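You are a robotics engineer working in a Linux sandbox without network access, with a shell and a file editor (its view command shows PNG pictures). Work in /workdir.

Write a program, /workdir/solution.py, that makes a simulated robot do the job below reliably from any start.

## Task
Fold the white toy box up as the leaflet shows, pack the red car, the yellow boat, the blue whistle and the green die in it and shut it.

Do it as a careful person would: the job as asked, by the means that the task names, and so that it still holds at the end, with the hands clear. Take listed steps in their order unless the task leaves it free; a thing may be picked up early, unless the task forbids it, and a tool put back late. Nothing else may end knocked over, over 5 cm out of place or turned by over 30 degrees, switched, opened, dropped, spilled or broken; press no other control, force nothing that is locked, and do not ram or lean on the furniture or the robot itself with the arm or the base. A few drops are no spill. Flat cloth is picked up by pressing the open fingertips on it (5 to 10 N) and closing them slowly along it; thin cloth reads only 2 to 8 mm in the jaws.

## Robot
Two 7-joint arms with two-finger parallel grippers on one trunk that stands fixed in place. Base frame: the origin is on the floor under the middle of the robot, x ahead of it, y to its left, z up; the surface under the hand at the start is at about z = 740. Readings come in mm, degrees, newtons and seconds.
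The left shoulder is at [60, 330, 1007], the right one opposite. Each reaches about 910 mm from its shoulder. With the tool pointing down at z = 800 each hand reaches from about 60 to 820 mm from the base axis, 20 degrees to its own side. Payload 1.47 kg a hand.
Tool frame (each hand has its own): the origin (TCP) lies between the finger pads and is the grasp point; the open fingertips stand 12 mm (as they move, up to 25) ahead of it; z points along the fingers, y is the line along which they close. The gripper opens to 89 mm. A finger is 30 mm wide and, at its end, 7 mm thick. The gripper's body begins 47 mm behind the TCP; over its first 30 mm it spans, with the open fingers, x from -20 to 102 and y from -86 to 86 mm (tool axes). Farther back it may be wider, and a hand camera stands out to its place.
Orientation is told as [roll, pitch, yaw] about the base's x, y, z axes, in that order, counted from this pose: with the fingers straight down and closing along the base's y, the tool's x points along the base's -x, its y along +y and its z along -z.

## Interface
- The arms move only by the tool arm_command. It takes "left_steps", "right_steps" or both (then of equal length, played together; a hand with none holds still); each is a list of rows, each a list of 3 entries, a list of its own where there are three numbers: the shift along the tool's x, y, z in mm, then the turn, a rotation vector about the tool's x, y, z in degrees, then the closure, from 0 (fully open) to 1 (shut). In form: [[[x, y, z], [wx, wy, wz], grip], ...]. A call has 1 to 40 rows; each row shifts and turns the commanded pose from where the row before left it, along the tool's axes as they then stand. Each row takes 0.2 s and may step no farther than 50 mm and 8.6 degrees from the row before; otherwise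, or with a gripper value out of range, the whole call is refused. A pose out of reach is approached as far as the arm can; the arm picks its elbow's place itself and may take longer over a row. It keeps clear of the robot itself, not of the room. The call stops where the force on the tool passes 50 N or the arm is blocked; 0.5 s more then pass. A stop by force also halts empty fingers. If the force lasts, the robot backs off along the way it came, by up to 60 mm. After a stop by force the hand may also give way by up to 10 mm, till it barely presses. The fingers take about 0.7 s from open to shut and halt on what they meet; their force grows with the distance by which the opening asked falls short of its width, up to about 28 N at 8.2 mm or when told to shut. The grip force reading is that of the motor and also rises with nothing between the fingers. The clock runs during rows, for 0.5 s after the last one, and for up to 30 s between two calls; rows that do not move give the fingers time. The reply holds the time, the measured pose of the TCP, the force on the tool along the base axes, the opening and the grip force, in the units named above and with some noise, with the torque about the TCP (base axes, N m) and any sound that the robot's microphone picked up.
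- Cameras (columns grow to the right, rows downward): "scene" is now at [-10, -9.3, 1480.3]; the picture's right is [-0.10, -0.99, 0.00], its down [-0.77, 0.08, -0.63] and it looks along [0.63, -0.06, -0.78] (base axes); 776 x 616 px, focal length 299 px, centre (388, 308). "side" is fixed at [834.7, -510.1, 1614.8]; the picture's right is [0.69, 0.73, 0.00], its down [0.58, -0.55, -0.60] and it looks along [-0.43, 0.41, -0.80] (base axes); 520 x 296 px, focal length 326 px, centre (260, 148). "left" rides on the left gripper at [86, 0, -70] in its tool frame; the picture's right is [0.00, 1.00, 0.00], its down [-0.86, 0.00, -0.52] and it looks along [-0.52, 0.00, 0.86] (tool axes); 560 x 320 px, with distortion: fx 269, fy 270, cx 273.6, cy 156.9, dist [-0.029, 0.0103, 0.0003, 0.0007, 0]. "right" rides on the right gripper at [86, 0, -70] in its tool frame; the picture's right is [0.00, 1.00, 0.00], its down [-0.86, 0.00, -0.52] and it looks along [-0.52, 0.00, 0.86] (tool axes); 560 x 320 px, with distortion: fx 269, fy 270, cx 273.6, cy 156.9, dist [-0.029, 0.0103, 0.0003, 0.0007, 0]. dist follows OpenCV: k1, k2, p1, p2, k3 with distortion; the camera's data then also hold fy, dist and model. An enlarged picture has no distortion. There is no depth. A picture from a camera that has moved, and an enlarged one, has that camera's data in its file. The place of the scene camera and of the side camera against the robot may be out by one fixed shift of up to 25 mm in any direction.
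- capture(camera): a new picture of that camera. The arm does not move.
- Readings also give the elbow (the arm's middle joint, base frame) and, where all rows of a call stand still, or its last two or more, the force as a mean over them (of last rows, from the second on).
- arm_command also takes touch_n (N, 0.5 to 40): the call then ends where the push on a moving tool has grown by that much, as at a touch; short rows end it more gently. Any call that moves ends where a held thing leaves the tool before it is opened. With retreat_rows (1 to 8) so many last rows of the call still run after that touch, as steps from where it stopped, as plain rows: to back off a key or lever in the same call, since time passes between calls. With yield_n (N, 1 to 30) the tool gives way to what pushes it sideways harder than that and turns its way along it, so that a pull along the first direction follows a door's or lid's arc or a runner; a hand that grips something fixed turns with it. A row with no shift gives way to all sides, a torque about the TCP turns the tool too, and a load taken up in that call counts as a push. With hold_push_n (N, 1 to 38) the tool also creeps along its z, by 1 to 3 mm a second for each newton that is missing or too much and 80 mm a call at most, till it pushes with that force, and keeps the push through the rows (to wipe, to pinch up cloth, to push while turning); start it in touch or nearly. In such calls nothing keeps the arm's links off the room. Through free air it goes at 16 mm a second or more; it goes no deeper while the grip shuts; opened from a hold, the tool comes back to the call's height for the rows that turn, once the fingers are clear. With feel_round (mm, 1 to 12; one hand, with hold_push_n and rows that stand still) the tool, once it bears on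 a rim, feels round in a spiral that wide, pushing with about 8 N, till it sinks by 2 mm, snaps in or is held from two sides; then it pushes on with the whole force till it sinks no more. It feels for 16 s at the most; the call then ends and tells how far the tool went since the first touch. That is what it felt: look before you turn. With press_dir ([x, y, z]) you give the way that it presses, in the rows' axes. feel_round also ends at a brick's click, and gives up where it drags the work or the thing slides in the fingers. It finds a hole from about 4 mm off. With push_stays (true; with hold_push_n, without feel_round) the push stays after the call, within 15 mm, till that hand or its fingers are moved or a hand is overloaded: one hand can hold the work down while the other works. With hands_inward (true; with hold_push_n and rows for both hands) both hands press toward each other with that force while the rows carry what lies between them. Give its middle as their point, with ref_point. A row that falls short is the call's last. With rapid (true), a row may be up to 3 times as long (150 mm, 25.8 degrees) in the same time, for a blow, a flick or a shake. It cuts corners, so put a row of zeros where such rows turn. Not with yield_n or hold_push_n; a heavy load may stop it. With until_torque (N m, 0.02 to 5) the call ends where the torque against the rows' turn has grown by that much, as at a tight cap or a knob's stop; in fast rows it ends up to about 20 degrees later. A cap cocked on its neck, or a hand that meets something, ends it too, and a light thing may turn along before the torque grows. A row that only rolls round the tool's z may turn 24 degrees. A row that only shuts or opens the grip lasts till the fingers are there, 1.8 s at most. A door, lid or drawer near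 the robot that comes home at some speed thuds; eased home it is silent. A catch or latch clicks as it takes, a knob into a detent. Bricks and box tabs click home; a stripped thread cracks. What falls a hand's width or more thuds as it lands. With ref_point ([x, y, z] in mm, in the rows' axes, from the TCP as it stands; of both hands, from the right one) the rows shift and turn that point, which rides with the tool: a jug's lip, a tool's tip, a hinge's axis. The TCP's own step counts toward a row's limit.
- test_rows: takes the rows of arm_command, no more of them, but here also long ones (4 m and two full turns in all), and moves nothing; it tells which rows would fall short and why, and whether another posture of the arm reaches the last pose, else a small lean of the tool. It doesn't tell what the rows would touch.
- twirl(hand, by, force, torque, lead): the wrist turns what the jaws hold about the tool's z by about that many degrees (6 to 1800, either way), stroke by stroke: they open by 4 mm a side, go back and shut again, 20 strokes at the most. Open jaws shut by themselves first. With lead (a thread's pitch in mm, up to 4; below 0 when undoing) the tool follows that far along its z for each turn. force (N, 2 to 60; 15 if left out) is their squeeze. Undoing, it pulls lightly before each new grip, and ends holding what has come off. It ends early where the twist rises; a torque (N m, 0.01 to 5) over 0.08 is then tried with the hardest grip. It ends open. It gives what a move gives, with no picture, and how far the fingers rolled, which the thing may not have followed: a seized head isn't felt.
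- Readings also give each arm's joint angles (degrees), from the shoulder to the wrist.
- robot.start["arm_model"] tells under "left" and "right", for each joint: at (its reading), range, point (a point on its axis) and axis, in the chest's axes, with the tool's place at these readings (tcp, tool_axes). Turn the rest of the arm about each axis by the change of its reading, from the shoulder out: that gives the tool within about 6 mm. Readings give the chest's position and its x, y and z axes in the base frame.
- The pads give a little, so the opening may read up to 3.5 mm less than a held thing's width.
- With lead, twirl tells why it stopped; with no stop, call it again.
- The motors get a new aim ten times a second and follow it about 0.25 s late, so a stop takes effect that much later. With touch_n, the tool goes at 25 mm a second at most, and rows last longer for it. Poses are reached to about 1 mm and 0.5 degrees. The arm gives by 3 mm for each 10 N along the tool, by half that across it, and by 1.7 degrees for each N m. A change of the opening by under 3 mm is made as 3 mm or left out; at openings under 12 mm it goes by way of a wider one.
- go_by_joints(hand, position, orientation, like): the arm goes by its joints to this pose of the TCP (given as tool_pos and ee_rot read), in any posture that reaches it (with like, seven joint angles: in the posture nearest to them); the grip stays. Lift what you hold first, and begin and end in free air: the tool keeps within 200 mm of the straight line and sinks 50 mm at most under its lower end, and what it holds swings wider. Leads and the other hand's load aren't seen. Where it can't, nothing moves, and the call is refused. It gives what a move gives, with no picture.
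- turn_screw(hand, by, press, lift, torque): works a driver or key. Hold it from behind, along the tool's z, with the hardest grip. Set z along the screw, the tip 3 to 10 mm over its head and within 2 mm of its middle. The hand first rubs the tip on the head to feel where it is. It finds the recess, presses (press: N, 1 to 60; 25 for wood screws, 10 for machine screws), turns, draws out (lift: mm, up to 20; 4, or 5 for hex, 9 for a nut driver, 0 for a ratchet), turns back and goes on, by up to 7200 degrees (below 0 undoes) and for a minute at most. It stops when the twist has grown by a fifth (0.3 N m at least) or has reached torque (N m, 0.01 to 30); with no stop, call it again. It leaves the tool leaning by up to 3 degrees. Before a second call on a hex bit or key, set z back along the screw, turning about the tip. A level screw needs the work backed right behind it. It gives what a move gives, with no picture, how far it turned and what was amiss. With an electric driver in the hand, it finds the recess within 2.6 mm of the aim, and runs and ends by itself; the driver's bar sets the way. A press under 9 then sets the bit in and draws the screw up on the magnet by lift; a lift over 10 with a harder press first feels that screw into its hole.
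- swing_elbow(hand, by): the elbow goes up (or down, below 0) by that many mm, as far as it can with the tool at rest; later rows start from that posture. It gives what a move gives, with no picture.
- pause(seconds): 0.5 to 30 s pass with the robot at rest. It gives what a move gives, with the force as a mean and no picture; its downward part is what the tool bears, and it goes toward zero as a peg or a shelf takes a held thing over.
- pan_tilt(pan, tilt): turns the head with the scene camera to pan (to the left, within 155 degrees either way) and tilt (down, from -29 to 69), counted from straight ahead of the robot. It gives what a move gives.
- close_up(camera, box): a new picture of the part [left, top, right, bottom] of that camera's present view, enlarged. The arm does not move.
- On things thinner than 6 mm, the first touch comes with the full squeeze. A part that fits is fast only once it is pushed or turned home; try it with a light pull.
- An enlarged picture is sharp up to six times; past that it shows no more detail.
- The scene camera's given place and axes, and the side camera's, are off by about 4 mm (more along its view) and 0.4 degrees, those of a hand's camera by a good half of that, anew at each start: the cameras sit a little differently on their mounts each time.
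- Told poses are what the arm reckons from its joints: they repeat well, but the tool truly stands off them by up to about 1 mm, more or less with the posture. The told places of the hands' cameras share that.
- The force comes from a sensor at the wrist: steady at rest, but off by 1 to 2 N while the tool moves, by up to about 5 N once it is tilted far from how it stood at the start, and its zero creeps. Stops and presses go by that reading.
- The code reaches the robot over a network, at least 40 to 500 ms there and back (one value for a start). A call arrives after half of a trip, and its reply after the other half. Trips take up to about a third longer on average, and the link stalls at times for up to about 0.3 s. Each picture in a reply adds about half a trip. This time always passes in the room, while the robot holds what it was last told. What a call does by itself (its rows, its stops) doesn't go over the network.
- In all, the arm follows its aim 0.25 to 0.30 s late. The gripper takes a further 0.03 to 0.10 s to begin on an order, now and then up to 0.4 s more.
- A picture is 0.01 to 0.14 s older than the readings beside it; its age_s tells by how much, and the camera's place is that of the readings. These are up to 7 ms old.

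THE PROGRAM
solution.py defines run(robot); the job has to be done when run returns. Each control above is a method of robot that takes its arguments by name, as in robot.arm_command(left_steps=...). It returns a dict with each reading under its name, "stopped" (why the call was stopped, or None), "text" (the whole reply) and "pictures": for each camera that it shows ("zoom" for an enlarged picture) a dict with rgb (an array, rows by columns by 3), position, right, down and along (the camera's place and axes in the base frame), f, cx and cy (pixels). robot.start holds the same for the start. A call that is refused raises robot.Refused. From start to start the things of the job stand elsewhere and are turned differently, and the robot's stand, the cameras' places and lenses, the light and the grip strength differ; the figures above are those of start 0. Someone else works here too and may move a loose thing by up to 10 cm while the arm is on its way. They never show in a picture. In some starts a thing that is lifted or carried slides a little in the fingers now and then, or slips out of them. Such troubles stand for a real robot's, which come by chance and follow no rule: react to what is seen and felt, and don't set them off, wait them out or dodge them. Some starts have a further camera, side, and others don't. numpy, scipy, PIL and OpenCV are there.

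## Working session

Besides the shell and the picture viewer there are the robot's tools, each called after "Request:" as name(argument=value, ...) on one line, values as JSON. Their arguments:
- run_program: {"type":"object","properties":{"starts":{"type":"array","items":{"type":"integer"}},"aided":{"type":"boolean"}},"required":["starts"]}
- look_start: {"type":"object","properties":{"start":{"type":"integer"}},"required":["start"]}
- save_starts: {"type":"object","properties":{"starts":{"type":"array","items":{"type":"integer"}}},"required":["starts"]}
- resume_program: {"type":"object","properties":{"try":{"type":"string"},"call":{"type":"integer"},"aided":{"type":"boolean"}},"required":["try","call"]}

Start 0 reads:
clock: 0.0
left_tool_pos: [425.8, 180.8, 1019.8]
left_ee_rot: [-0.1, 0.2, 0.0]
left_force: [0.0, 0.0, 0.0]
left_ft_torque: [0.0, 0.0, 0.0]
left_gripper_width: 88.8
left_gripper_force: 0.1
left_joint angles: [38.9, -16.5, -14.9, 124.5, -4.3, 71.6, -154.0]
left_elbow: [42.0, 362.1, 1302.1]
right_tool_pos: [435.2, -228.8, 1044.8]
right_ee_rot: [0.0, 0.0, -0.1]
right_force: [0.0, 0.0, 0.0]
right_ft_torque: [0.0, 0.0, 0.0]
right_gripper_width: 88.8
right_gripper_force: 0.1
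right_joint angles: [95.1, -44.2, -57.3, 119.4, -35.9, 88.7, -132.0]
right_elbow: [120.0, -510.1, 1237.0]
chest position: [-0.0, 0.2, 1006.8]
chest axes: [[1.0, -0.0004, 0.0], [0.0004, 1.0, 0.0], [0.0, 0.0, 1.0]]
head pan, tilt: [-5.8, 51.1]
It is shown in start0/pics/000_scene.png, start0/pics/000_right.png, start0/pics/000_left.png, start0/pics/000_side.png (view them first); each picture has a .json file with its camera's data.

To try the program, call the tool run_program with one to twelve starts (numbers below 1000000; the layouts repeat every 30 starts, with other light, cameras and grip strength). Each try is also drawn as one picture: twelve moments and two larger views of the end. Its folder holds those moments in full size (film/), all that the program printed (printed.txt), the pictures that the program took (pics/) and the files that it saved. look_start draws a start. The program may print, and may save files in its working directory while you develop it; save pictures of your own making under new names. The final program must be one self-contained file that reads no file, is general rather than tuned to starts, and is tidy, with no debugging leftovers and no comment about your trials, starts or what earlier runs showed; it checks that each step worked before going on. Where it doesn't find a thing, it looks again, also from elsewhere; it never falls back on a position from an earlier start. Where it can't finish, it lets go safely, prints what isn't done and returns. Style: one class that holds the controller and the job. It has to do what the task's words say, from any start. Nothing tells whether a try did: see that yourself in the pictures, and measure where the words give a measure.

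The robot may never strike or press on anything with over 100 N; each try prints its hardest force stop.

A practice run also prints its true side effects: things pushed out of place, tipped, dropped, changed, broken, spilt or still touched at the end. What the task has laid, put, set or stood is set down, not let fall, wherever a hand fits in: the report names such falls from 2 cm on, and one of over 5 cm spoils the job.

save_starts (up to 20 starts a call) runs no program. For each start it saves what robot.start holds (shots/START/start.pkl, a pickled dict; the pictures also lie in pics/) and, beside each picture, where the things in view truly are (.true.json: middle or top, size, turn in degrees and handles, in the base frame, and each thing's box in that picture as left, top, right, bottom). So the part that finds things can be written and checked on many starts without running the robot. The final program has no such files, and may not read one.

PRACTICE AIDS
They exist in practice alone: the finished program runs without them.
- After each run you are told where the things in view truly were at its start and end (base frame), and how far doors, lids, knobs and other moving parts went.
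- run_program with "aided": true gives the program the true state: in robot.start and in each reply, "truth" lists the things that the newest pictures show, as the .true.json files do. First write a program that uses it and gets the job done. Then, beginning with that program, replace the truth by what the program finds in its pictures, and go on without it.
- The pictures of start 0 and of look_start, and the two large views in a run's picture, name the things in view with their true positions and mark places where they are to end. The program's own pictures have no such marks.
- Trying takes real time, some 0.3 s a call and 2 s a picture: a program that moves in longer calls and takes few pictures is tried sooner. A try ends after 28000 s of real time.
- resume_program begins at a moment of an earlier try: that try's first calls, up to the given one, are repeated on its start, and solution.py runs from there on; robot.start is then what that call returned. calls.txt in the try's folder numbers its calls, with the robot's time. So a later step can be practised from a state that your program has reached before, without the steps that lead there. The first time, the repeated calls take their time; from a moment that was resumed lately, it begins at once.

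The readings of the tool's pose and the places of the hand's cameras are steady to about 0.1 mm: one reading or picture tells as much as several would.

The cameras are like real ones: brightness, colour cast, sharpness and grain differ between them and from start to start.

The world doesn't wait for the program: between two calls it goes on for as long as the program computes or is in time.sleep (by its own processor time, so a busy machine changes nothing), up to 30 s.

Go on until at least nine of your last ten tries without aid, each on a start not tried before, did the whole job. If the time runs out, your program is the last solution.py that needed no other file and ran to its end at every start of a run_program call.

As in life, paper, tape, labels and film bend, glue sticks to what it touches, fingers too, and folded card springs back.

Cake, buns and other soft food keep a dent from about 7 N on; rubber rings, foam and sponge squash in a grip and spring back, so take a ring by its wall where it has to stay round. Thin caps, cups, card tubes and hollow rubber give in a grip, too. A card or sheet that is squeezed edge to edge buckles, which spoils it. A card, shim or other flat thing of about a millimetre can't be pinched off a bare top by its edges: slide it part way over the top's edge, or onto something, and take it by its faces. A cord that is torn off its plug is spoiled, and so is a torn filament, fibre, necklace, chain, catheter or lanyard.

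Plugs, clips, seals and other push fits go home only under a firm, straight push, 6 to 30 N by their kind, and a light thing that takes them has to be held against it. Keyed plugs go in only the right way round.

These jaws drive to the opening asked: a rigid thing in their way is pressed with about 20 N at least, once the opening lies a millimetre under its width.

```bash
cd /workdir; ls -laR . | head -50; cat start0/pics/*.json; nproc; free -g; python3 -V
```

```text
.:
total 16
drwxr-xr-x  4 agent agent 4096 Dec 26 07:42 .
drwxr-xr-x 22 root  root  4096 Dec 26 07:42 ..
drwxr-xr-x  2 agent agent 4096 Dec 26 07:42 pics
drwxr-xr-x  3 agent agent 4096 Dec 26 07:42 start0

./pics:
total 8
drwxr-xr-x 2 agent agent 4096 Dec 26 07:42 .
drwxr-xr-x 4 agent agent 4096 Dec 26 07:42 ..

./start0:
total 12
drwxr-xr-x 3 agent agent 4096 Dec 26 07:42 .
drwxr-xr-x 4 agent agent 4096 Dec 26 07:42 ..
drwxr-xr-x 2 agent agent 4096 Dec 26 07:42 pics

./start0/pics:
total 1380
drwxr-xr-x 2 agent agent   4096 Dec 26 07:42 .
drwxr-xr-x 3 agent agent   4096 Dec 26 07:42 ..
-rw-r--r-- 1 agent agent    269 Jan  1  1970 000_left.json
-rw-r--r-- 1 agent agent 295286 Jan  1  1970 000_left.png
-rw-r--r-- 1 agent agent    272 Jan  1  1970 000_right.json
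-rw-r--r-- 1 agent agent 261415 Jan  1  1970 000_right.png
-rw-r--r-- 1 agent agent    196 Jan  1  1970 000_scene.json
-rw-r--r-- 1 agent agent 580323 Jan  1  1970 000_scene.png
-rw-r--r-- 1 agent agent    196 Jan  1  1970 000_side.json
-rw-r--r-- 1 agent agent 242212 Jan  1  1970 000_side.png
{"position": [340.4, 179.8, 1090.4], "right": [0.0001, 1.0, -0.0022], "down": [0.8569, 0.001, 0.5154], "along": [0.5154, -0.002, -0.8569], "f": 269.0, "cx": 273.6, "cy": 156.9, "fy": 270.0, "dist": [-0.029, 0.0103, 0.0003, 0.0007, 0], "model": "radial", "age_s": 0.027}{"position": [348.5, -228.7, 1114.8], "right": [0.0027, 1.0, -0.001], "down": [0.8554, -0.0017, 0.5179], "along": [0.5179, -0.0022, -0.8554], "f": 269.0, "cx": 273.6, "cy": 156.9, "fy": 270.0, "dist": [-0.029, 0.0103, 0.0003, 0.0007, 0], "model": "radial", "age_s": 0.029}{"position": [-10.0, -9.3, 1480.3], "right": [-0.1008, -0.9949, 0.0], "down": [-0.7739, 0.0784, -0.6284], "along": [0.6252, -0.0634, -0.7779], "f": 298.8, "cx": 388.0, "cy": 308.0, "age_s": 0.045}{"position": [834.7, -510.1, 1614.8], "right": [0.6876, 0.7261, 0.0], "down": [0.5817, -0.5508, -0.5985], "along": [-0.4346, 0.4115, -0.8011], "f": 325.9, "cx": 260.0, "cy": 148.0, "age_s": 0.046}2
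               total        used        free      shared  buff/cache   available
Mem:               3           0           3           0           0           3
Swap:              0           0           0
Python 3.13.15
```

View /workdir/start0/pics/000_scene.png

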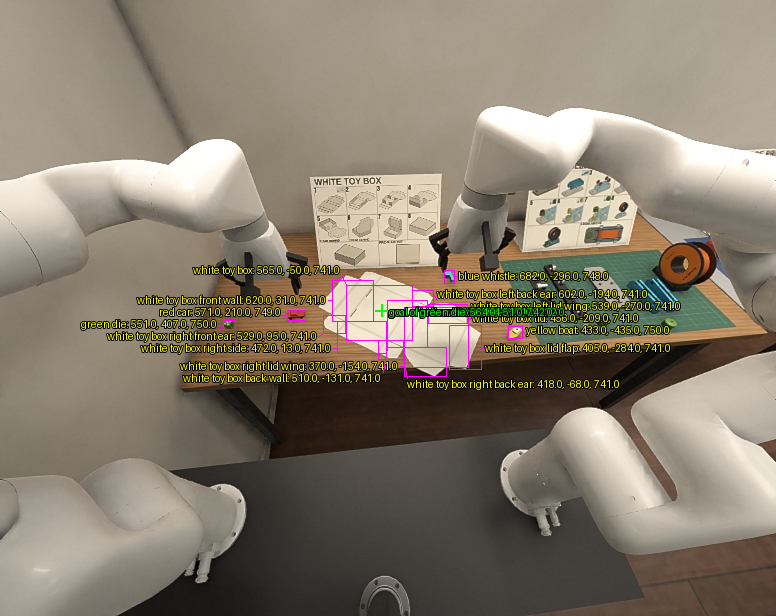

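View /workdir/start0/pics/000_right.png

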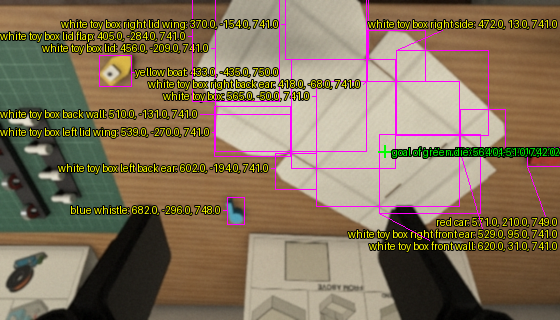

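View /workdir/start0/pics/000_left.png

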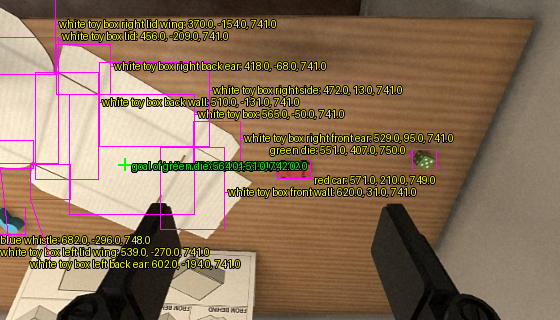

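View /workdir/start0/pics/000_side.png

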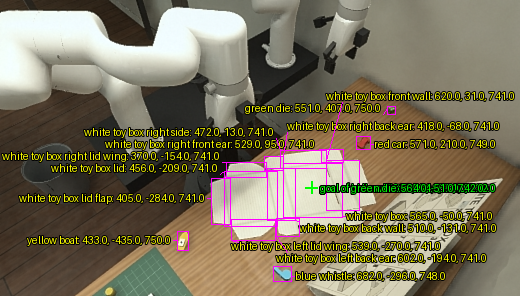

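Request:
save_starts(starts=[0,1,2,3,4,5,6,7,8,9,10,11,12,13,14,15,16,17,18,19])

```text
shots/0: start.pkl, pics/000_scene.true.json, pics/000_right.true.json, pics/000_left.true.json, pics/000_side.true.json
shots/1: start.pkl, pics/000_scene.true.json, pics/000_right.true.json, pics/000_left.true.json, pics/000_side.true.json
shots/2: start.pkl, pics/000_scene.true.json, pics/000_right.true.json, pics/000_left.true.json, pics/000_side.true.json
shots/3: start.pkl, pics/000_scene.true.json, pics/000_right.true.json, pics/000_left.true.json, pics/000_side.true.json
shots/4: start.pkl, pics/000_scene.true.json, pics/000_right.true.json, pics/000_left.true.json, pics/000_side.true.json
shots/5: start.pkl, pics/000_scene.true.json, pics/000_right.true.json, pics/000_left.true.json, pics/000_side.true.json
shots/6: start.pkl, pics/000_scene.true.json, pics/000_right.true.json, pics/000_left.true.json, pics/000_side.true.json
shots/7: start.pkl, pics/000_scene.true.json, pics/000_right.true.json, pics/000_left.true.json, pics/000_side.true.json
shots/8: start.pkl, pics/000_scene.true.json, pics/000_right.true.json, pics/000_left.true.json, pics/000_side.true.json
shots/9: start.pkl, pics/000_scene.true.json, pics/000_right.true.json, pics/000_left.true.json, pics/000_side.true.json
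shots/10: start.pkl, pics/000_scene.true.json, pics/000_right.true.json, pics/000_left.true.json, pics/000_side.true.json
shots/11: start.pkl, pics/000_scene.true.json, pics/000_right.true.json, pics/000_left.true.json, pics/000_side.true.json
shots/12: start.pkl, pics/000_scene.true.json, pics/000_right.true.json, pics/000_left.true.json, pics/000_side.true.json
shots/13: start.pkl, pics/000_scene.true.json, pics/000_right.true.json, pics/000_left.true.json, pics/000_side.true.json
shots/14: start.pkl, pics/000_scene.true.json, pics/000_right.true.json, pics/000_left.true.json, pics/000_side.true.json
shots/15: start.pkl, pics/000_scene.true.json, pics/000_right.true.json, pics/000_left.true.json, pics/000_side.true.json
shots/16: start.pkl, pics/000_scene.true.json, pics/000_right.true.json, pics/000_left.true.json, pics/000_side.true.json
shots/17: start.pkl, pics/000_scene.true.json, pics/000_right.true.json, pics/000_left.true.json, pics/000_side.true.json
shots/18: start.pkl, pics/000_scene.true.json, pics/000_right.true.json, pics/000_left.true.json, pics/000_side.true.json
shots/19: start.pkl, pics/000_scene.true.json, pics/000_right.true.json, pics/000_left.true.json, pics/000_side.true.json
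```

```bash
cd /workdir; cat > solution.py <<'EOF'
from PIL import Image
import pprint
def run(robot):
    s = robot.start
    for k,v in s.items():
        if k!='pictures':
            print(k, v)
    r = robot.close_up(camera='scene', box=[305,165,450,275])
    print(r['text'])
    r = robot.close_up(camera='scene', box=[305,170,380,225])
    r = robot.close_up(camera='scene', box=[370,170,445,225])
    r = robot.close_up(camera='scene', box=[305,215,380,270])
    r = robot.close_up(camera='scene', box=[370,215,445,270])
    r = robot.close_up(camera='scene', box=[315,260,495,390])
    print(r.keys(), r['pictures'].keys())
EOF
```

```text
(no output)
```

Request:
run_program(starts=[0], aided=true)

```text
start 0: the program ran to its end; ended at 2 s after 6 calls; force stops 0; side effects: none; picture: runs/002_start0/film.png
truly, at the start (base frame, mm): white toy box middle [565.0, -50.0, 741.0], turned 146.0 degrees; red car middle [571.0, 210.0, 749.0], turned -88.0 degrees; white toy box inside top [564.0, -51.0, 742.0], turned 146.0 degrees; yellow boat middle [433.0, -435.0, 750.0], turned 126.0 degrees; blue whistle middle [682.0, -296.0, 748.0], turned -176.0 degrees; green die middle [551.0, 407.0, 750.0], turned 160.0 degrees; white toy box lid middle [456.0, -209.0, 741.0], turned to 0.0 degrees (shut 90.0, open 0.0); white toy box right front ear middle [529.0, 95.0, 741.0], turned to -0.0 degrees (shut 90.0, open 0.0); white toy box lid flap middle [405.0, -284.0, 741.0], turned to 0.0 degrees (shut 90.0, open 0.0); white toy box right lid wing middle [370.0, -154.0, 741.0], turned to 0.0 degrees (shut 90.0, open 0.0); white toy box left lid wing middle [539.0, -270.0, 741.0], turned to 0.0 degrees (shut 90.0, open 0.0); white toy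 box back wall middle [510.0, -131.0, 741.0], turned to -0.0 degrees (shut 90.0, open 0.0); white toy box right side middle [472.0, 13.0, 741.0], turned to -0.0 degrees (shut 90.0, open 0.0); white toy box right back ear middle [418.0, -68.0, 741.0], turned to 0.0 degrees (shut 90.0, open 0.0); white toy box left back ear middle [602.0, -194.0, 741.0], turned to 0.0 degrees (shut 90.0, open 0.0); white toy box front wall middle [620.0, 31.0, 741.0], turned to -0.0 degrees (shut 90.0, open 0.0)
truly, at the end (base frame, mm): white toy box middle [565.0, -50.0, 741.0], turned 146.0 degrees; red car middle [571.0, 210.0, 749.0], turned -88.0 degrees; white toy box inside top [564.0, -51.0, 742.0], turned 146.0 degrees; yellow boat middle [433.0, -435.0, 750.0], turned 126.0 degrees; blue whistle middle [682.0, -296.0, 748.0], turned -176.0 degrees; green die middle [551.0, 407.0, 750.0], turned 160.0 degrees; white toy box lid middle [456.0, -209.0, 741.0], turned to 0.0 degrees (shut 90.0, open 0.0); white toy box right front ear middle [529.0, 95.0, 741.0], turned to -0.0 degrees (shut 90.0, open 0.0); white toy box lid flap middle [405.0, -284.0, 741.0], turned to 0.0 degrees (shut 90.0, open 0.0); white toy box right lid wing middle [370.0, -154.0, 741.0], turned to 0.0 degrees (shut 90.0, open 0.0); white toy box left lid wing middle [539.0, -270.0, 741.0], turned to 0.0 degrees (shut 90.0, open 0.0); white toy box back wall middle [510.0, -131.0, 741.0], turned to -0.0 degrees (shut 90.0, open 0.0); white toy box right side middle [472.0, 13.0, 741.0], turned to -0.0 degrees (shut 90.0, open 0.0); white toy box right back ear middle [418.0, -68.0, 741.0], turned to 0.0 degrees (shut 90.0, open 0.0); white toy box left back ear middle [602.0, -194.0, 741.0], turned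 to 0.0 degrees (shut 90.0, open 0.0); white toy box front wall middle [620.0, 31.0, 741.0], turned to -0.0 degrees (shut 90.0, open 0.0)
truly, parts that move: white toy box lid turns from 90 (shut) to 0 (open) degrees: 0 at the start, 0 to 0 on the way, 0 at the end; white toy box right front ear turns from 90 (shut) to 0 (open) degrees: -0 at the start, -0 to -0 on the way, -0 at the end; white toy box lid flap turns from 90 (shut) to 0 (open) degrees: 0 at the start, 0 to 0 on the way, 0 at the end; white toy box right lid wing turns from 90 (shut) to 0 (open) degrees: 0 at the start, 0 to 0 on the way, 0 at the end; white toy box left lid wing turns from 90 (shut) to 0 (open) degrees: 0 at the start, 0 to 0 on the way, 0 at the end; white toy box back wall turns from 90 (shut) to 0 (open) degrees: -0 at the start, -0 to -0 on the way, -0 at the end; white toy box right side turns from 90 (shut) to 0 (open) degrees: -0 at the start, -0 to -0 on the way, -0 at the end; white toy box right back ear turns from 90 (shut) to 0 (open) degrees: 0 at the start, 0 to 0 on the way, 0 at the end
 741.0], 'now': -0.0, 'shut_open': [90.0, 0.0]}, {'name': 'white toy box right side', 'centre': [472.0, 13.0, 741.0], 'moves': 'turns', 'axis': [0.56, 0.83, 0.0], 'pivot': [494.0, -2.0, 741.0], 'now': -0.0, 'shut_open': [90.0, 0.0]}, {'name': 'white toy box right back ear', 'centre': [418.0, -68.0, 741.0], 'handles': [[409.0, -87.0, 741.0]], 'moves': 'turns', 'axis': [-0.83, 0.56, 0.0], 'pivot': [433.0, -44.0, 741.0], 'now': 0.0, 'shut_open': [90.0, 0.0]}, {'name': 'white toy box left back ear', 'centre': [602.0, -194.0, 741.0], 'handles': [[582.0, -205.0, 741.0]], 'moves': 'turns', 'axis': [-0.83, 0.56, 0.0], 'pivot': [619.0, -171.0, 741.0], 'now': 0.0, 'shut_open': [90.0, 0.0]}, {'name':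 'white toy box front wall', 'centre': [620.0, 31.0, 741.0], 'moves': 'turns', 'axis': [0.83, -0.56, 0.0], 'pivot': [606.0, 9.0, 741.0], 'now': -0.0, 'shut_open': [90.0, 0.0]}]
arm_model {'left': {'at': [38.9, -16.47, -14.91, 124.53, -4.28, 71.61, -154.0], 'range': [[-175.0, 175.0], [-116.0, 118.0], [-175.0, 175.0], [-3.0, 181.0], [-175.0, 175.0], [-95.0, 178.0], [-175.0, 175.0]], 'point': [[60.0, 330.0, 0.0], [60.0, 330.0, 0.0], [-4.6, 382.2, 281.0], [41.7, 362.1, 295.4], [358.3, 214.5, 259.8], [358.3, 214.5, 259.8], [426.4, 181.1, 162.6]], 'axis': [[0.0, 0.0, -1.0], [0.628, 0.7783, 0.0], [0.2206, -0.178, -0.959], [0.4148, 0.907, -0.0729], [-0.8523, 0.4153, 0.3179], [0.4374, 0.8993, -0.0022], [0.0032, 0.0009, 1.0]], 'slides': [False, False, False, False, False, False, False], 'tcp': [425.9, 181.0, 12.8], 'tool_axes': [[-1.0, -0.0012, 0.0032], [-0.0012, 1.0, -0.0009], [-0.0032, -0.0009, -1.0]]}, 'right': {'at': [95.05, -44.25, -57.25, 119.39, -35.93, 88.72, -132.02], 'range': [[-175.0, 175.0], [-116.0, 118.0], [-175.0, 175.0], [-3.0, 181.0], [-175.0, 175.0], [-95.0, 178.0], [-175.0, 175.0]], 'point': [[60.0, -330.0, 0.0], [60.0, -330.0, 0.0], [78.0, -533.7, 209.9], [120.2, -509.5, 229.7], [384.4, -284.8, 284.7], [384.4, -284.8, 284.7], [435.3, -228.5, 187.7]], 'axis': [[0.0, 0.0, 1.0], [-0.9961, -0.088, 0.0], [0.0614, -0.6951, 0.7163], [-0.5919, 0.5525, 0.5869], [0.6701, 0.7419, -0.0226], [-0.7421, 0.6703, 0.0003], [-0.0004, 0.0, -1.0]], 'slides': [False, False, False, False, False, False, False], 'tcp': [435.3, -228.5, 37.9], 'tool_axes': [[-1.0, 0.0013, 0.0004], [0.0013, 1.0, 0.0], [-0.0004, 0.0, -1.0]]}}
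5.35 times; it has an f, cx and cy of its own
dict_keys(['stopped', 'text', '4.31 times; it has an f, cx and cy of its own', 'truth', 'pictures']) dict_keys(['zoom'])
```

```bash
cd /workdir; ls -R runs | head -50; cat runs/002_start0/printed.txt | head -c 9000; echo; cat runs/002_start0/calls.txt; cat shots/0/pics/000_scene.true.json
```

```text
runs:
002_start0

runs/002_start0:
calls.txt
film
film.png
pics
printed.txt
solution.py

runs/002_start0/film:
00_0s.png
01_0s.png
02_0s.png
03_0s.png
04_0s.png
05_0s.png
06_2s.png
07_2s.png
08_2s.png
09_2s.png
10_2s.png
11_2s.png

runs/002_start0/pics:
000_left.json
000_left.png
000_right.json
000_right.png
000_scene.json
000_scene.png
000_side.json
000_side.png
001_zoom.json
001_zoom.png
002_zoom.json
002_zoom.png
003_zoom.json
003_zoom.png
004_zoom.json
004_zoom.png
005_zoom.json
005_zoom.png
006_zoom.json
006_zoom.png
stopped None
text clock: 0.0
left_tool_pos: [425.8, 180.8, 1019.8]
left_ee_rot: [-0.1, 0.2, 0.0]
left_force: [0.0, 0.0, 0.0]
left_ft_torque: [0.0, 0.0, 0.0]
left_gripper_width: 88.8
left_gripper_force: 0.1
left_joint angles: [38.9, -16.5, -14.9, 124.5, -4.3, 71.6, -154.0]
left_elbow: [42.0, 362.1, 1302.1]
right_tool_pos: [435.2, -228.8, 1044.8]
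right_ee_rot: [0.0, 0.0, -0.1]
right_force: [0.0, 0.0, 0.0]
right_ft_torque: [0.0, 0.0, 0.0]
right_gripper_width: 88.8
right_gripper_force: 0.1
right_joint angles: [95.1, -44.2, -57.3, 119.4, -35.9, 88.7, -132.0]
right_elbow: [120.0, -510.1, 1237.0]
chest position: [-0.0, 0.2, 1006.8]
chest axes: [[1.0, -0.0004, 0.0], [0.0004, 1.0, 0.0], [0.0, 0.0, 1.0]]
head pan, tilt: [-5.8, 51.1]
clock 0.0
left_tool_pos [425.8, 180.8, 1019.8]
left_ee_rot [-0.1, 0.2, 0.0]
left_force [0.0, 0.0, 0.0]
left_ft_torque [0.0, 0.0, 0.0]
left_gripper_width 88.8
left_gripper_force 0.1
left_joint angles [38.9, -16.5, -14.9, 124.5, -4.3, 71.6, -154.0]
left_elbow [42.0, 362.1, 1302.1]
right_tool_pos [435.2, -228.8, 1044.8]
right_ee_rot [0.0, 0.0, -0.1]
right_force [0.0, 0.0, 0.0]
right_ft_torque [0.0, 0.0, 0.0]
right_gripper_width 88.8
right_gripper_force 0.1
right_joint angles [95.1, -44.2, -57.3, 119.4, -35.9, 88.7, -132.0]
right_elbow [120.0, -510.1, 1237.0]
chest position [-0.0, 0.2, 1006.8]
chest axes [[1.0, -0.0004, 0.0], [0.0004, 1.0, 0.0], [0.0, 0.0, 1.0]]
head pan, tilt [-5.8, 51.1]
truth [{'name': 'white toy box', 'centre': [565.0, -50.0, 741.0], 'size': [172.0, 144.0, 2.0], 'yaw': 146.0, 'tilt': 0, 'foot_top_z': [740.0, 742.0]}, {'name': 'red car', 'centre': [571.0, 210.0, 749.0], 'size': [52.0, 28.0, 19.0], 'yaw': -88.0, 'tilt': 0, 'foot_top_z': [740.0, 759.0]}, {'name': 'white toy box inside', 'top': [564.0, -51.0, 742.0], 'size': [146.0, 111.0], 'yaw': 146.0}, {'name': 'yellow boat', 'centre': [433.0, -435.0, 750.0], 'size': [55.0, 26.0, 20.0], 'yaw': 126.0, 'tilt': 0, 'foot_top_z': [740.0, 760.0]}, {'name': 'blue whistle', 'centre': [682.0, -296.0, 748.0], 'size': [48.0, 24.0, 17.0], 'yaw': -176.0, 'tilt': 0, 'foot_top_z': [740.0, 757.0]}, {'name': 'green die', 'centre': [551.0, 407.0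, 750.0], 'size': [20.0, 20.0, 20.0], 'yaw': 160.0, 'tilt': 0, 'foot_top_z': [740.0, 760.0]}, {'name': 'white toy box lid', 'centre': [456.0, -209.0, 741.0], 'moves': 'turns', 'axis': [-0.83, 0.56, 0.0], 'pivot': [495.0, -153.0, 741.0], 'now': 0.0, 'shut_open': [90.0, 0.0]}, {'name': 'white toy box right front ear', 'centre': [529.0, 95.0, 741.0], 'handles': [[545.0, 111.0, 741.0]], 'moves': 'turns', 'axis': [0.83, -0.56, 0.0], 'pivot': [511.0, 71.0, 741.0], 'now': -0.0, 'shut_open': [90.0, 0.0]}, {'name': 'white toy box lid flap', 'centre': [405.0, -284.0, 741.0], 'handles': [[397.0, -296.0, 741.0]], 'moves': 'turns', 'axis': [-0.83, 0.56, 0.0], 'pivot': [418.0, -266.0, 741.0], 'now': 0.0, 'shut_open': [90.0, 0.0]}, {'name': 'white toy box right lid wing', 'centre': [370.0, -154.0, 741.0], 'handles': [[349.0, -155.0, 741.0]], 'moves': 'turns', 'axis': [0.56, 0.83, 0.0], 'pivot': [388.0, -163.0, 741.0], 'now': 0.0, 'shut_open': [90.0, 0.0]}, {'name': 'white toy box left lid wing', 'centre': [539.0, -270.0, 741.0], 'handles': [[546.0, -290.0, 741.0]], 'moves': 'turns', 'axis': [-0.56, -0.83, 0.0], 'pivot': [524.0, -256.0, 741.0], 'now': 0.0, 'shut_open': [90.0, 0.0]}, {'name': 'white toy box back wall', 'centre': [510.0, -131.0, 741.0], 'moves': 'turns', 'axis': [-0.83, 0.56, 0.0], 'pivot': [524.0, -110.0, 741.0], 'now': -0.0, 'shut_open': [90.0, 0.0]}, {'name': 'white toy box right side', 'centre': [472.0, 13.0, 741.0], 'moves': 'turns', 'axis': [0.56, 0.83, 0.0], 'pivot': [494.0, -2.0, 741.0], 'now': -0.0, 'shut_open': [90.0, 0.0]}, {'name': 'white toy box right back ear', 'centre': [418.0, -68.0, 741.0], 'handles': [[409.0, -87.0, 741.0]], 'moves': 'turns', 'axis': [-0.83, 0.56, 0.0], 'pivot': [433.0, -44.0, 741.0], 'now': 0.0, 'shut_open': [90.0, 0.0]}, {'name': 'white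 toy box left back ear', 'centre': [602.0, -194.0, 741.0], 'handles': [[582.0, -205.0, 741.0]], 'moves': 'turns', 'axis': [-0.83, 0.56, 0.0], 'pivot': [619.0, -171.0, 741.0], 'now': 0.0, 'shut_open': [90.0, 0.0]}, {'name': 'white toy box front wall', 'centre': [620.0, 31.0, 741.0], 'moves': 'turns', 'axis': [0.83, -0.56, 0.0], 'pivot': [606.0, 9.0, 741.0], 'now': -0.0, 'shut_open': [90.0, 0.0]}]
arm_model {'left': {'at': [38.9, -16.47, -14.91, 124.53, -4.28, 71.61, -154.0], 'range': [[-175.0, 175.0], [-116.0, 118.0], [-175.0, 175.0], [-3.0, 181.0], [-175.0, 175.0], [-95.0, 178.0], [-175.0, 175.0]], 'point': [[60.0, 330.0, 0.0], [60.0, 330.0, 0.0], [-4.6, 382.2, 281.0], [41.7, 362.1, 295.4], [358.3, 214.5, 259.8], [358.3, 214.5, 259.8], [426.4, 181.1, 162.6]], 'axis': [[0.0, 0.0, -1.0], [0.628, 0.7783, 0.0], [0.2206, -0.178, -0.959], [0.4148, 0.907, -0.0729], [-0.8523, 0.4153, 0.3179], [0.4374, 0.8993, -0.0022], [0.0032, 0.0009, 1.0]], 'slides': [False, False, False, False, False, False, False], 'tcp': [425.9, 181.0, 12.8], 'tool_axes': [[-1.0, -0.0012, 0.0032], [-0.0012, 1.0, -0.0009], [-0.0032, -0.0009, -1.0]]}, 'right': {'at': [95.05, -44.25, -57.25, 119.39, -35.93, 88.72, -132.02], 'range': [[-175.0, 175.0], [-116.0, 118.0], [-175.0, 175.0], [-3.0, 181.0], [-175.0, 175.0], [-95.0, 178.0], [-175.0, 175.0]], 'point': [[60.0, -330.0, 0.0], [60.0, -330.0, 0.0], [78.0, -533.7, 209.9], [120.2, -509.5, 229.7], [384.4, -284.8, 284.7], [384.4, -284.8, 284.7], [435.3, -228.5, 187.7]], 'axis': [[0.0, 0.0, 1.0], [-0.9961, -0.088, 0.0], [0.0614, -0.6951, 0.7163], [-0.5919, 0.5525, 0.5869], [0.6701, 0.7419, -0.0226], [-0.7421, 0.6703, 0.0003], [-0.0004, 0.0, -1.0]], 'slides': [False, False, False, False, False, False, False], 'tcp': [435.3, -228.5, 37.9], 'tool_axes': [[-1.0, 0.0013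, 0.0004], [0.0013, 1.0, 0.0], [-0.0004, 0.0, -1.0]]}}
5.35 times; it has an f, cx and cy of its own
dict_keys(['stopped', 'text', '4.31 times; it has an f, cx and cy of its own', 'truth', 'pictures']) dict_keys(['zoom'])

1 0.2 s close_up
2 0.5 s close_up
3 0.9 s close_up
4 1.2 s close_up
5 1.5 s close_up
6 1.9 s close_up
{"time_s": 0.0, "things": [{"name": "white toy box", "centre": [565.0, -50.0, 741.0], "size": [172.0, 144.0, 2.0], "yaw": 146.0, "tilt": 0, "foot_top_z": [740.0, 742.0], "box": [346, 285, 412, 340]}, {"name": "red car", "centre": [571.0, 210.0, 749.0], "size": [52.0, 28.0, 19.0], "yaw": -88.0, "tilt": 0, "foot_top_z": [740.0, 759.0], "box": [287, 310, 305, 320]}, {"name": "white toy box inside", "top": [564.0, -51.0, 742.0], "size": [146.0, 111.0], "yaw": 146.0}, {"name": "yellow boat", "centre": [433.0, -435.0, 750.0], "size": [55.0, 26.0, 20.0], "yaw": 126.0, "tilt": 0, "foot_top_z": [740.0, 760.0], "box": [508, 326, 522, 338]}, {"name": "blue whistle", "centre": [682.0, -296.0, 748.0], "size": [48.0, 24.0, 17.0], "yaw": -176.0, "tilt": 0, "foot_top_z": [740.0, 757.0], "box": [444, 270, 454, 283]}, {"name": "green die", "centre": [551.0, 407.0, 750.0], "size": [20.0, 20.0, 20.0], "yaw": 160.0, "tilt": 0, "foot_top_z": [740.0, 760.0], "box": [223, 320, 235, 329]}, {"name": "white toy box lid", "centre": [456.0, -209.0, 741.0], "moves": "turns", "axis": [-0.83, 0.56, 0.0], "pivot": [495.0, -153.0, 741.0], "now": 0.0, "shut_open": [90.0, 0.0], "box": [404, 307, 468, 367]}, {"name": "white toy box right front ear", "centre": [529.0, 95.0, 741.0], "handles": [[545.0, 111.0, 741.0]], "moves": "turns", "axis": [0.83, -0.56, 0.0], "pivot": [511.0, 71.0, 741.0], "now": -0.0, "shut_open": [90.0, 0.0], "box": [323, 315, 345, 333]}, {"name": "white toy box lid flap",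 "centre": [405.0, -284.0, 741.0], "handles": [[397.0, -296.0, 741.0]], "moves": "turns", "axis": [-0.83, 0.56, 0.0], "pivot": [418.0, -266.0, 741.0], "now": 0.0, "shut_open": [90.0, 0.0], "box": [449, 325, 481, 369]}, {"name": "white toy box right lid wing", "centre": [370.0, -154.0, 741.0], "handles": [[349.0, -155.0, 741.0]], "moves": "turns", "axis": [0.56, 0.83, 0.0], "pivot": [388.0, -163.0, 741.0], "now": 0.0, "shut_open": [90.0, 0.0], "box": [404, 347, 446, 376]}, {"name": "white toy box left lid wing", "centre": [539.0, -270.0, 741.0], "handles": [[546.0, -290.0, 741.0]], "moves": "turns", "axis": [-0.56, -0.83, 0.0], "pivot": [524.0, -256.0, 741.0], "now": 0.0, "shut_open": [90.0, 0.0], "box": [428, 304, 467, 323]}, {"name": "white toy box back wall", "centre": [510.0, -131.0, 741.0], "moves": "turns", "axis": [-0.83, 0.56, 0.0], "pivot": [524.0, -110.0, 741.0], "now": -0.0, "shut_open": [90.0, 0.0], "box": [387, 300, 427, 347]}, {"name": "white toy box right side", "centre": [472.0, 13.0, 741.0], "moves": "turns", "axis": [0.56, 0.83, 0.0], "pivot": [494.0, -2.0, 741.0], "now": -0.0, "shut_open": [90.0, 0.0], "box": [337, 321, 386, 353]}, {"name": "white toy box right back ear", "centre": [418.0, -68.0, 741.0], "handles": [[409.0, -87.0, 741.0]], "moves": "turns", "axis": [-0.83, 0.56, 0.0], "pivot": [433.0, -44.0, 741.0], "now": 0.0, "shut_open": [90.0, 0.0], "box": [378, 340, 403, 359]}, {"name": "white toy box left back ear", "centre": [602.0, -194.0, 741.0], "handles": [[582.0, -205.0, 741.0]], "moves": "turns", "axis": [-0.83, 0.56, 0.0], "pivot": [619.0, -171.0, 741.0], "now": 0.0, "shut_open": [90.0, 0.0], "box": [412, 290, 433, 306]}, {"name": "white toy box front wall", "centre": [620.0, 31.0, 741.0], "moves": "turns", "axis": [0.83, -0.56, 0.0], "pivot":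 [606.0, 9.0, 741.0], "now": -0.0, "shut_open": [90.0, 0.0], "box": [332, 280, 373, 321]}]}
```

View /workdir/runs/002_start0/pics/001_zoom.png

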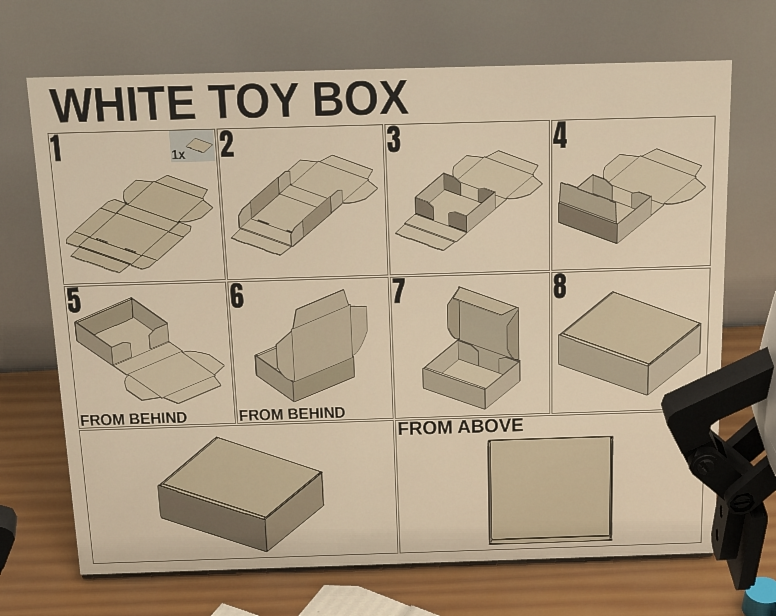

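View /workdir/runs/002_start0/pics/006_zoom.png

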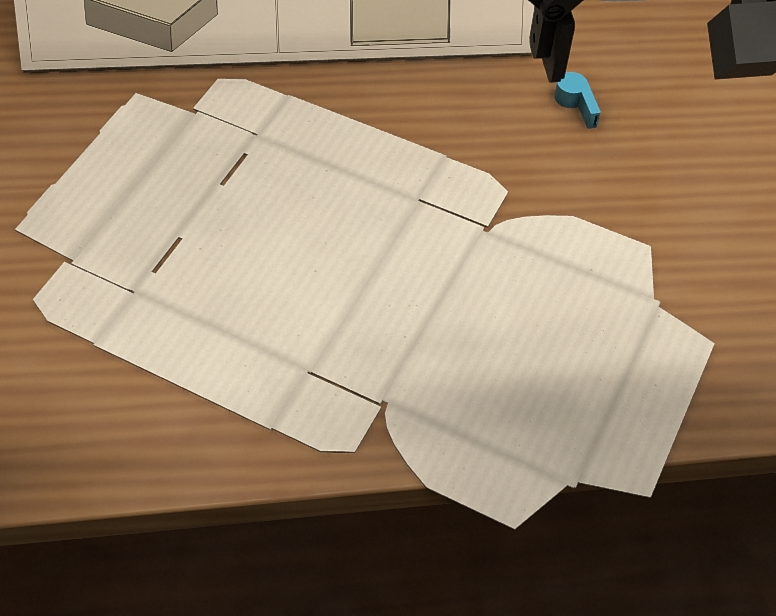

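View /workdir/runs/002_start0/film.png

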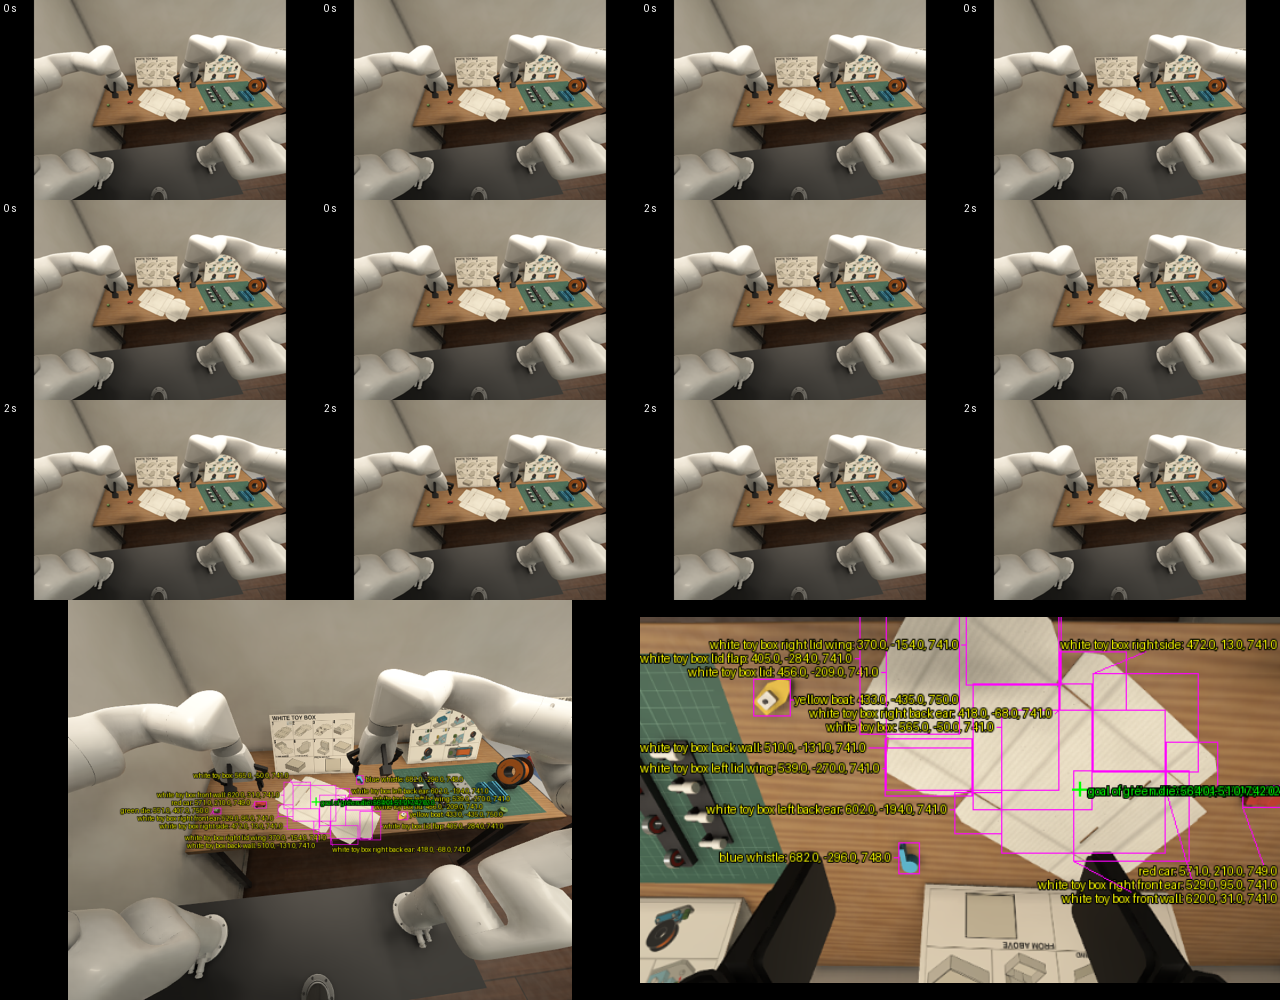

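```bash
cd /workdir; mkdir -p dev; python3 -c "
from PIL import Image
ims=[Image.open(f'runs/002_start0/pics/00{i}_zoom.png') for i in (2,3,4,5)]
print([i.size for i in ims])
W,H=ims[0].size
o=Image.new('RGB',(2*W,2*H))
for k,i in enumerate(ims): o.paste(i,((k%2)*W,(k//2)*H))
o.save('dev/leaf.png')
o=Image.new('RGB',(4*480,5*300))
for s in range(20):
    im=Image.open(f'shots/{s}/pics/000_scene.png'); 
    o.paste(im.crop((148,130,628,430)),((s%4)*480,(s//4)*300))
o.save('dev/all.png')
"
python3 - <<'EOF'
import json,glob,pickle
for s in range(20):
    T={}
    for f in glob.glob(f'/workdir/shots/{s}/pics/*.true.json'):
        for t in json.load(open(f))['things']: T[t['name']]=t
    st=pickle.load(open(f'/workdir/shots/{s}/start.pkl','rb'))
    b=T['white toy box']
    print(s,b['centre'],b['size'],b['yaw'],T.get('white toy box inside',{}).get('size'),[ (n,T[n]['centre'][:2],T[n]['size'],T[n]['yaw']) for n in T if not n.startswith('white')], list(st['pictures']))
names=set()
for f in glob.glob(f'/workdir/shots/*/pics/*.true.json'):
    for t in json.load(open(f))['things']: names.add(t['name'])
print(names)
EOF
```

```text
[(776, 616), (776, 616), (776, 616), (776, 616)]
0 [565.0, -50.0, 741.0] [172.0, 144.0, 2.0] 146.0 [146.0, 111.0] [('red car', [571.0, 210.0], [52.0, 28.0, 19.0], -88.0), ('yellow boat', [433.0, -435.0], [55.0, 26.0, 20.0], 126.0), ('blue whistle', [682.0, -296.0], [48.0, 24.0, 17.0], -176.0), ('green die', [551.0, 407.0], [20.0, 20.0, 20.0], 160.0)] ['scene', 'right', 'left', 'side']
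1 [557.0, 73.0, 741.0] [172.0, 144.0, 2.0] 179.0 [146.0, 111.0] [('red car', [514.0, 417.0], [52.0, 28.0, 19.0], -73.0), ('yellow boat', [820.0, -345.0], [55.0, 26.0, 20.0], -41.0), ('blue whistle', [647.0, -408.0], [48.0, 24.0, 17.0], -94.0), ('green die', [678.0, 366.0], [20.0, 20.0, 20.0], 95.0)] ['scene', 'right', 'left', 'side']
2 [606.0, -5.0, 741.0] [172.0, 144.0, 2.0] 148.0 [146.0, 111.0] [('red car', [650.0, 374.0], [52.0, 28.0, 19.0], -139.0), ('yellow boat', [559.0, -332.0], [55.0, 26.0, 20.0], -19.0), ('blue whistle', [683.0, -329.0], [48.0, 24.0, 17.0], 87.0), ('green die', [503.0, 163.0], [20.0, 20.0, 20.0], 130.0)] ['scene', 'right', 'left', 'side']
3 [623.0, 91.0, 741.0] [172.0, 144.0, 2.0] 143.0 [146.0, 111.0] [('red car', [635.0, 339.0], [52.0, 28.0, 19.0], 76.0), ('yellow boat', [590.0, -243.0], [55.0, 26.0, 20.0], -100.0), ('blue whistle', [502.0, -234.0], [48.0, 24.0, 17.0], 153.0), ('green die', [513.0, 366.0], [20.0, 20.0, 20.0], -104.0)] ['scene', 'right', 'left', 'side']
4 [528.0, -16.0, 741.0] [172.0, 144.0, 2.0] -5.0 [146.0, 111.0] [('red car', [402.0, 342.0], [52.0, 28.0, 19.0], -80.0), ('yellow boat', [594.0, -256.0], [55.0, 26.0, 20.0], -21.0), ('blue whistle', [733.0, -248.0], [48.0, 24.0, 17.0], 135.0), ('green die', [527.0, 325.0], [20.0, 20.0, 20.0], -95.0)] ['scene', 'right', 'left', 'side']
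5 [627.0, 62.0, 741.0] [172.0, 144.0, 2.0] 172.0 [146.0, 111.0] [('red car', [632.0, 335.0], [52.0, 28.0, 19.0], 4.0), ('yellow boat', [690.0, -357.0], [55.0, 26.0, 20.0], -102.0), ('blue whistle', [816.0, -241.0], [48.0, 24.0, 17.0], 102.0), ('green die', [635.0, 275.0], [20.0, 20.0, 20.0], 13.0), ('yellow felt plug', [522.0, -645.0], [19.0, 19.0, 26.0], -90.0), ('green wiper cup', [545.0, -718.0], [30.0, 30.0, 28.0], -90.0), ('ball bearing', [712.0, -660.0], [30.0, 30.0, 9.0], 0.0)] ['scene', 'right', 'left', 'side']
6 [565.0, 76.0, 741.0] [172.0, 144.0, 2.0] -164.0 [146.0, 111.0] [('red car', [403.0, 69.0], [52.0, 28.0, 19.0], 112.0), ('yellow boat', [738.0, -352.0], [55.0, 26.0, 20.0], 125.0), ('blue whistle', [681.0, -280.0], [48.0, 24.0, 17.0], 130.0), ('green die', [541.0, 306.0], [20.0, 20.0, 20.0], 176.0), ('yellow felt plug', [422.0, -645.0], [19.0, 19.0, 26.0], -90.0), ('ball bearing', [484.0, -660.0], [30.0, 30.0, 9.0], 0.0)] ['scene', 'right', 'left', 'side']
7 [596.0, 38.0, 741.0] [172.0, 144.0, 2.0] -180.0 [146.0, 111.0] [('red car', [589.0, 310.0], [52.0, 28.0, 19.0], 68.0), ('yellow boat', [404.0, -240.0], [55.0, 26.0, 20.0], -148.0), ('blue whistle', [438.0, -395.0], [48.0, 24.0, 17.0], 125.0), ('green die', [761.0, 361.0], [20.0, 20.0, 20.0], -149.0)] ['scene', 'right', 'left', 'side']
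8 [591.0, 186.0, 741.0] [172.0, 144.0, 2.0] 159.0 [146.0, 111.0] [('red car', [703.0, 428.0], [52.0, 28.0, 19.0], 12.0), ('yellow boat', [696.0, -179.0], [55.0, 26.0, 20.0], -80.0), ('blue whistle', [530.0, -194.0], [48.0, 24.0, 17.0], 92.0), ('green die', [439.0, 272.0], [20.0, 20.0, 20.0], -20.0)] ['scene', 'right', 'left', 'side']
9 [499.0, 52.0, 741.0] [172.0, 144.0, 2.0] 6.0 [146.0, 111.0] [('red car', [674.0, 319.0], [52.0, 28.0, 19.0], 123.0), ('yellow boat', [725.0, -340.0], [55.0, 26.0, 20.0], 122.0), ('blue whistle', [470.0, -367.0], [48.0, 24.0, 17.0], -24.0), ('green die', [690.0, 408.0], [20.0, 20.0, 20.0], -21.0)] ['scene', 'right', 'left', 'side']
10 [590.0, 180.0, 741.0] [172.0, 144.0, 2.0] 151.0 [146.0, 111.0] [('red car', [652.0, 471.0], [52.0, 28.0, 19.0], -91.0), ('yellow boat', [560.0, -195.0], [55.0, 26.0, 20.0], -119.0), ('blue whistle', [704.0, -268.0], [48.0, 24.0, 17.0], 70.0), ('green die', [582.0, 395.0], [20.0, 20.0, 20.0], 11.0)] ['scene', 'right', 'left', 'side']
11 [526.0, 55.0, 741.0] [172.0, 144.0, 2.0] -150.0 [146.0, 111.0] [('red car', [775.0, 404.0], [52.0, 28.0, 19.0], 167.0), ('yellow boat', [439.0, -159.0], [55.0, 26.0, 20.0], 104.0), ('blue whistle', [805.0, -176.0], [48.0, 24.0, 17.0], 62.0), ('green die', [467.0, 384.0], [20.0, 20.0, 20.0], -172.0)] ['scene', 'right', 'left', 'side']
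12 [553.0, 47.0, 741.0] [172.0, 144.0, 2.0] -171.0 [146.0, 111.0] [('red car', [541.0, 370.0], [52.0, 28.0, 19.0], 126.0), ('yellow boat', [698.0, -386.0], [55.0, 26.0, 20.0], 34.0), ('blue whistle', [650.0, -324.0], [48.0, 24.0, 17.0], 177.0), ('green die', [518.0, 260.0], [20.0, 20.0, 20.0], 82.0)] ['scene', 'right', 'left', 'side']
13 [416.0, -34.0, 741.0] [172.0, 144.0, 2.0] -160.0 [146.0, 111.0] [('red car', [420.0, 374.0], [52.0, 28.0, 19.0], -160.0), ('yellow boat', [664.0, -239.0], [55.0, 26.0, 20.0], -44.0), ('blue whistle', [324.0, -376.0], [48.0, 24.0, 17.0], -75.0), ('green die', [499.0, 242.0], [20.0, 20.0, 20.0], -19.0)] ['scene', 'right', 'left', 'side']
14 [615.0, 82.0, 741.0] [172.0, 144.0, 2.0] 179.0 [146.0, 111.0] [('red car', [703.0, 464.0], [52.0, 28.0, 19.0], -144.0), ('yellow boat', [824.0, -263.0], [55.0, 26.0, 20.0], -36.0), ('blue whistle', [528.0, -275.0], [48.0, 24.0, 17.0], -16.0), ('green die', [608.0, 404.0], [20.0, 20.0, 20.0], 45.0)] ['scene', 'right', 'left', 'side']
15 [661.0, 72.0, 741.0] [172.0, 144.0, 2.0] 161.0 [146.0, 111.0] [('red car', [638.0, 365.0], [52.0, 28.0, 19.0], -111.0), ('yellow boat', [506.0, -19.0], [55.0, 26.0, 20.0], 30.0), ('blue whistle', [591.0, -335.0], [48.0, 24.0, 17.0], 161.0), ('green die', [556.0, 454.0], [20.0, 20.0, 20.0], -153.0)] ['scene', 'right', 'left', 'side']
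16 [612.0, 48.0, 741.0] [172.0, 144.0, 2.0] 177.0 [146.0, 111.0] [('red car', [690.0, 305.0], [52.0, 28.0, 19.0], 59.0), ('yellow boat', [521.0, -322.0], [55.0, 26.0, 20.0], 27.0), ('blue whistle', [411.0, 7.0], [48.0, 24.0, 17.0], 69.0), ('green die', [428.0, 402.0], [20.0, 20.0, 20.0], 22.0)] ['scene', 'right', 'left', 'side']
17 [554.0, -29.0, 741.0] [172.0, 144.0, 2.0] 10.0 [146.0, 111.0] [('red car', [594.0, 323.0], [52.0, 28.0, 19.0], 152.0), ('yellow boat', [559.0, -297.0], [55.0, 26.0, 20.0], -81.0), ('blue whistle', [484.0, -306.0], [48.0, 24.0, 17.0], 146.0), ('green die', [680.0, 380.0], [20.0, 20.0, 20.0], -37.0)] ['scene', 'right', 'left', 'side']
18 [642.0, 101.0, 741.0] [172.0, 144.0, 2.0] 158.0 [146.0, 111.0] [('red car', [711.0, 370.0], [52.0, 28.0, 19.0], 82.0), ('yellow boat', [514.0, -292.0], [55.0, 26.0, 20.0], 115.0), ('blue whistle', [622.0, -399.0], [48.0, 24.0, 17.0], -19.0), ('green die', [520.0, 342.0], [20.0, 20.0, 20.0], 163.0)] ['scene', 'right', 'left', 'side']
19 [556.0, 162.0, 741.0] [172.0, 144.0, 2.0] -171.0 [146.0, 111.0] [('red car', [721.0, 357.0], [52.0, 28.0, 19.0], 129.0), ('yellow boat', [630.0, -226.0], [55.0, 26.0, 20.0], 31.0), ('blue whistle', [458.0, -311.0], [48.0, 24.0, 17.0], 18.0), ('green die', [450.0, 386.0], [20.0, 20.0, 20.0], 118.0)] ['scene', 'right', 'left', 'side']
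{'white toy box left back ear', 'white toy box front wall', 'white toy box inner wall', 'white toy box right back ear', 'white toy box right side', 'green wiper cup', 'white toy box left front ear', 'white toy box', 'white toy box left lid wing', 'white axle pin', 'yellow felt plug', 'white toy box right lid wing', 'white toy box inside', 'ball bearing', 'white toy box back wall', 'yellow boat', 'white toy box lid', 'red car', 'white toy box left side', 'white toy box right front ear', 'white toy box wall top', 'white toy box lid flap', 'blue whistle', 'green die'}
```

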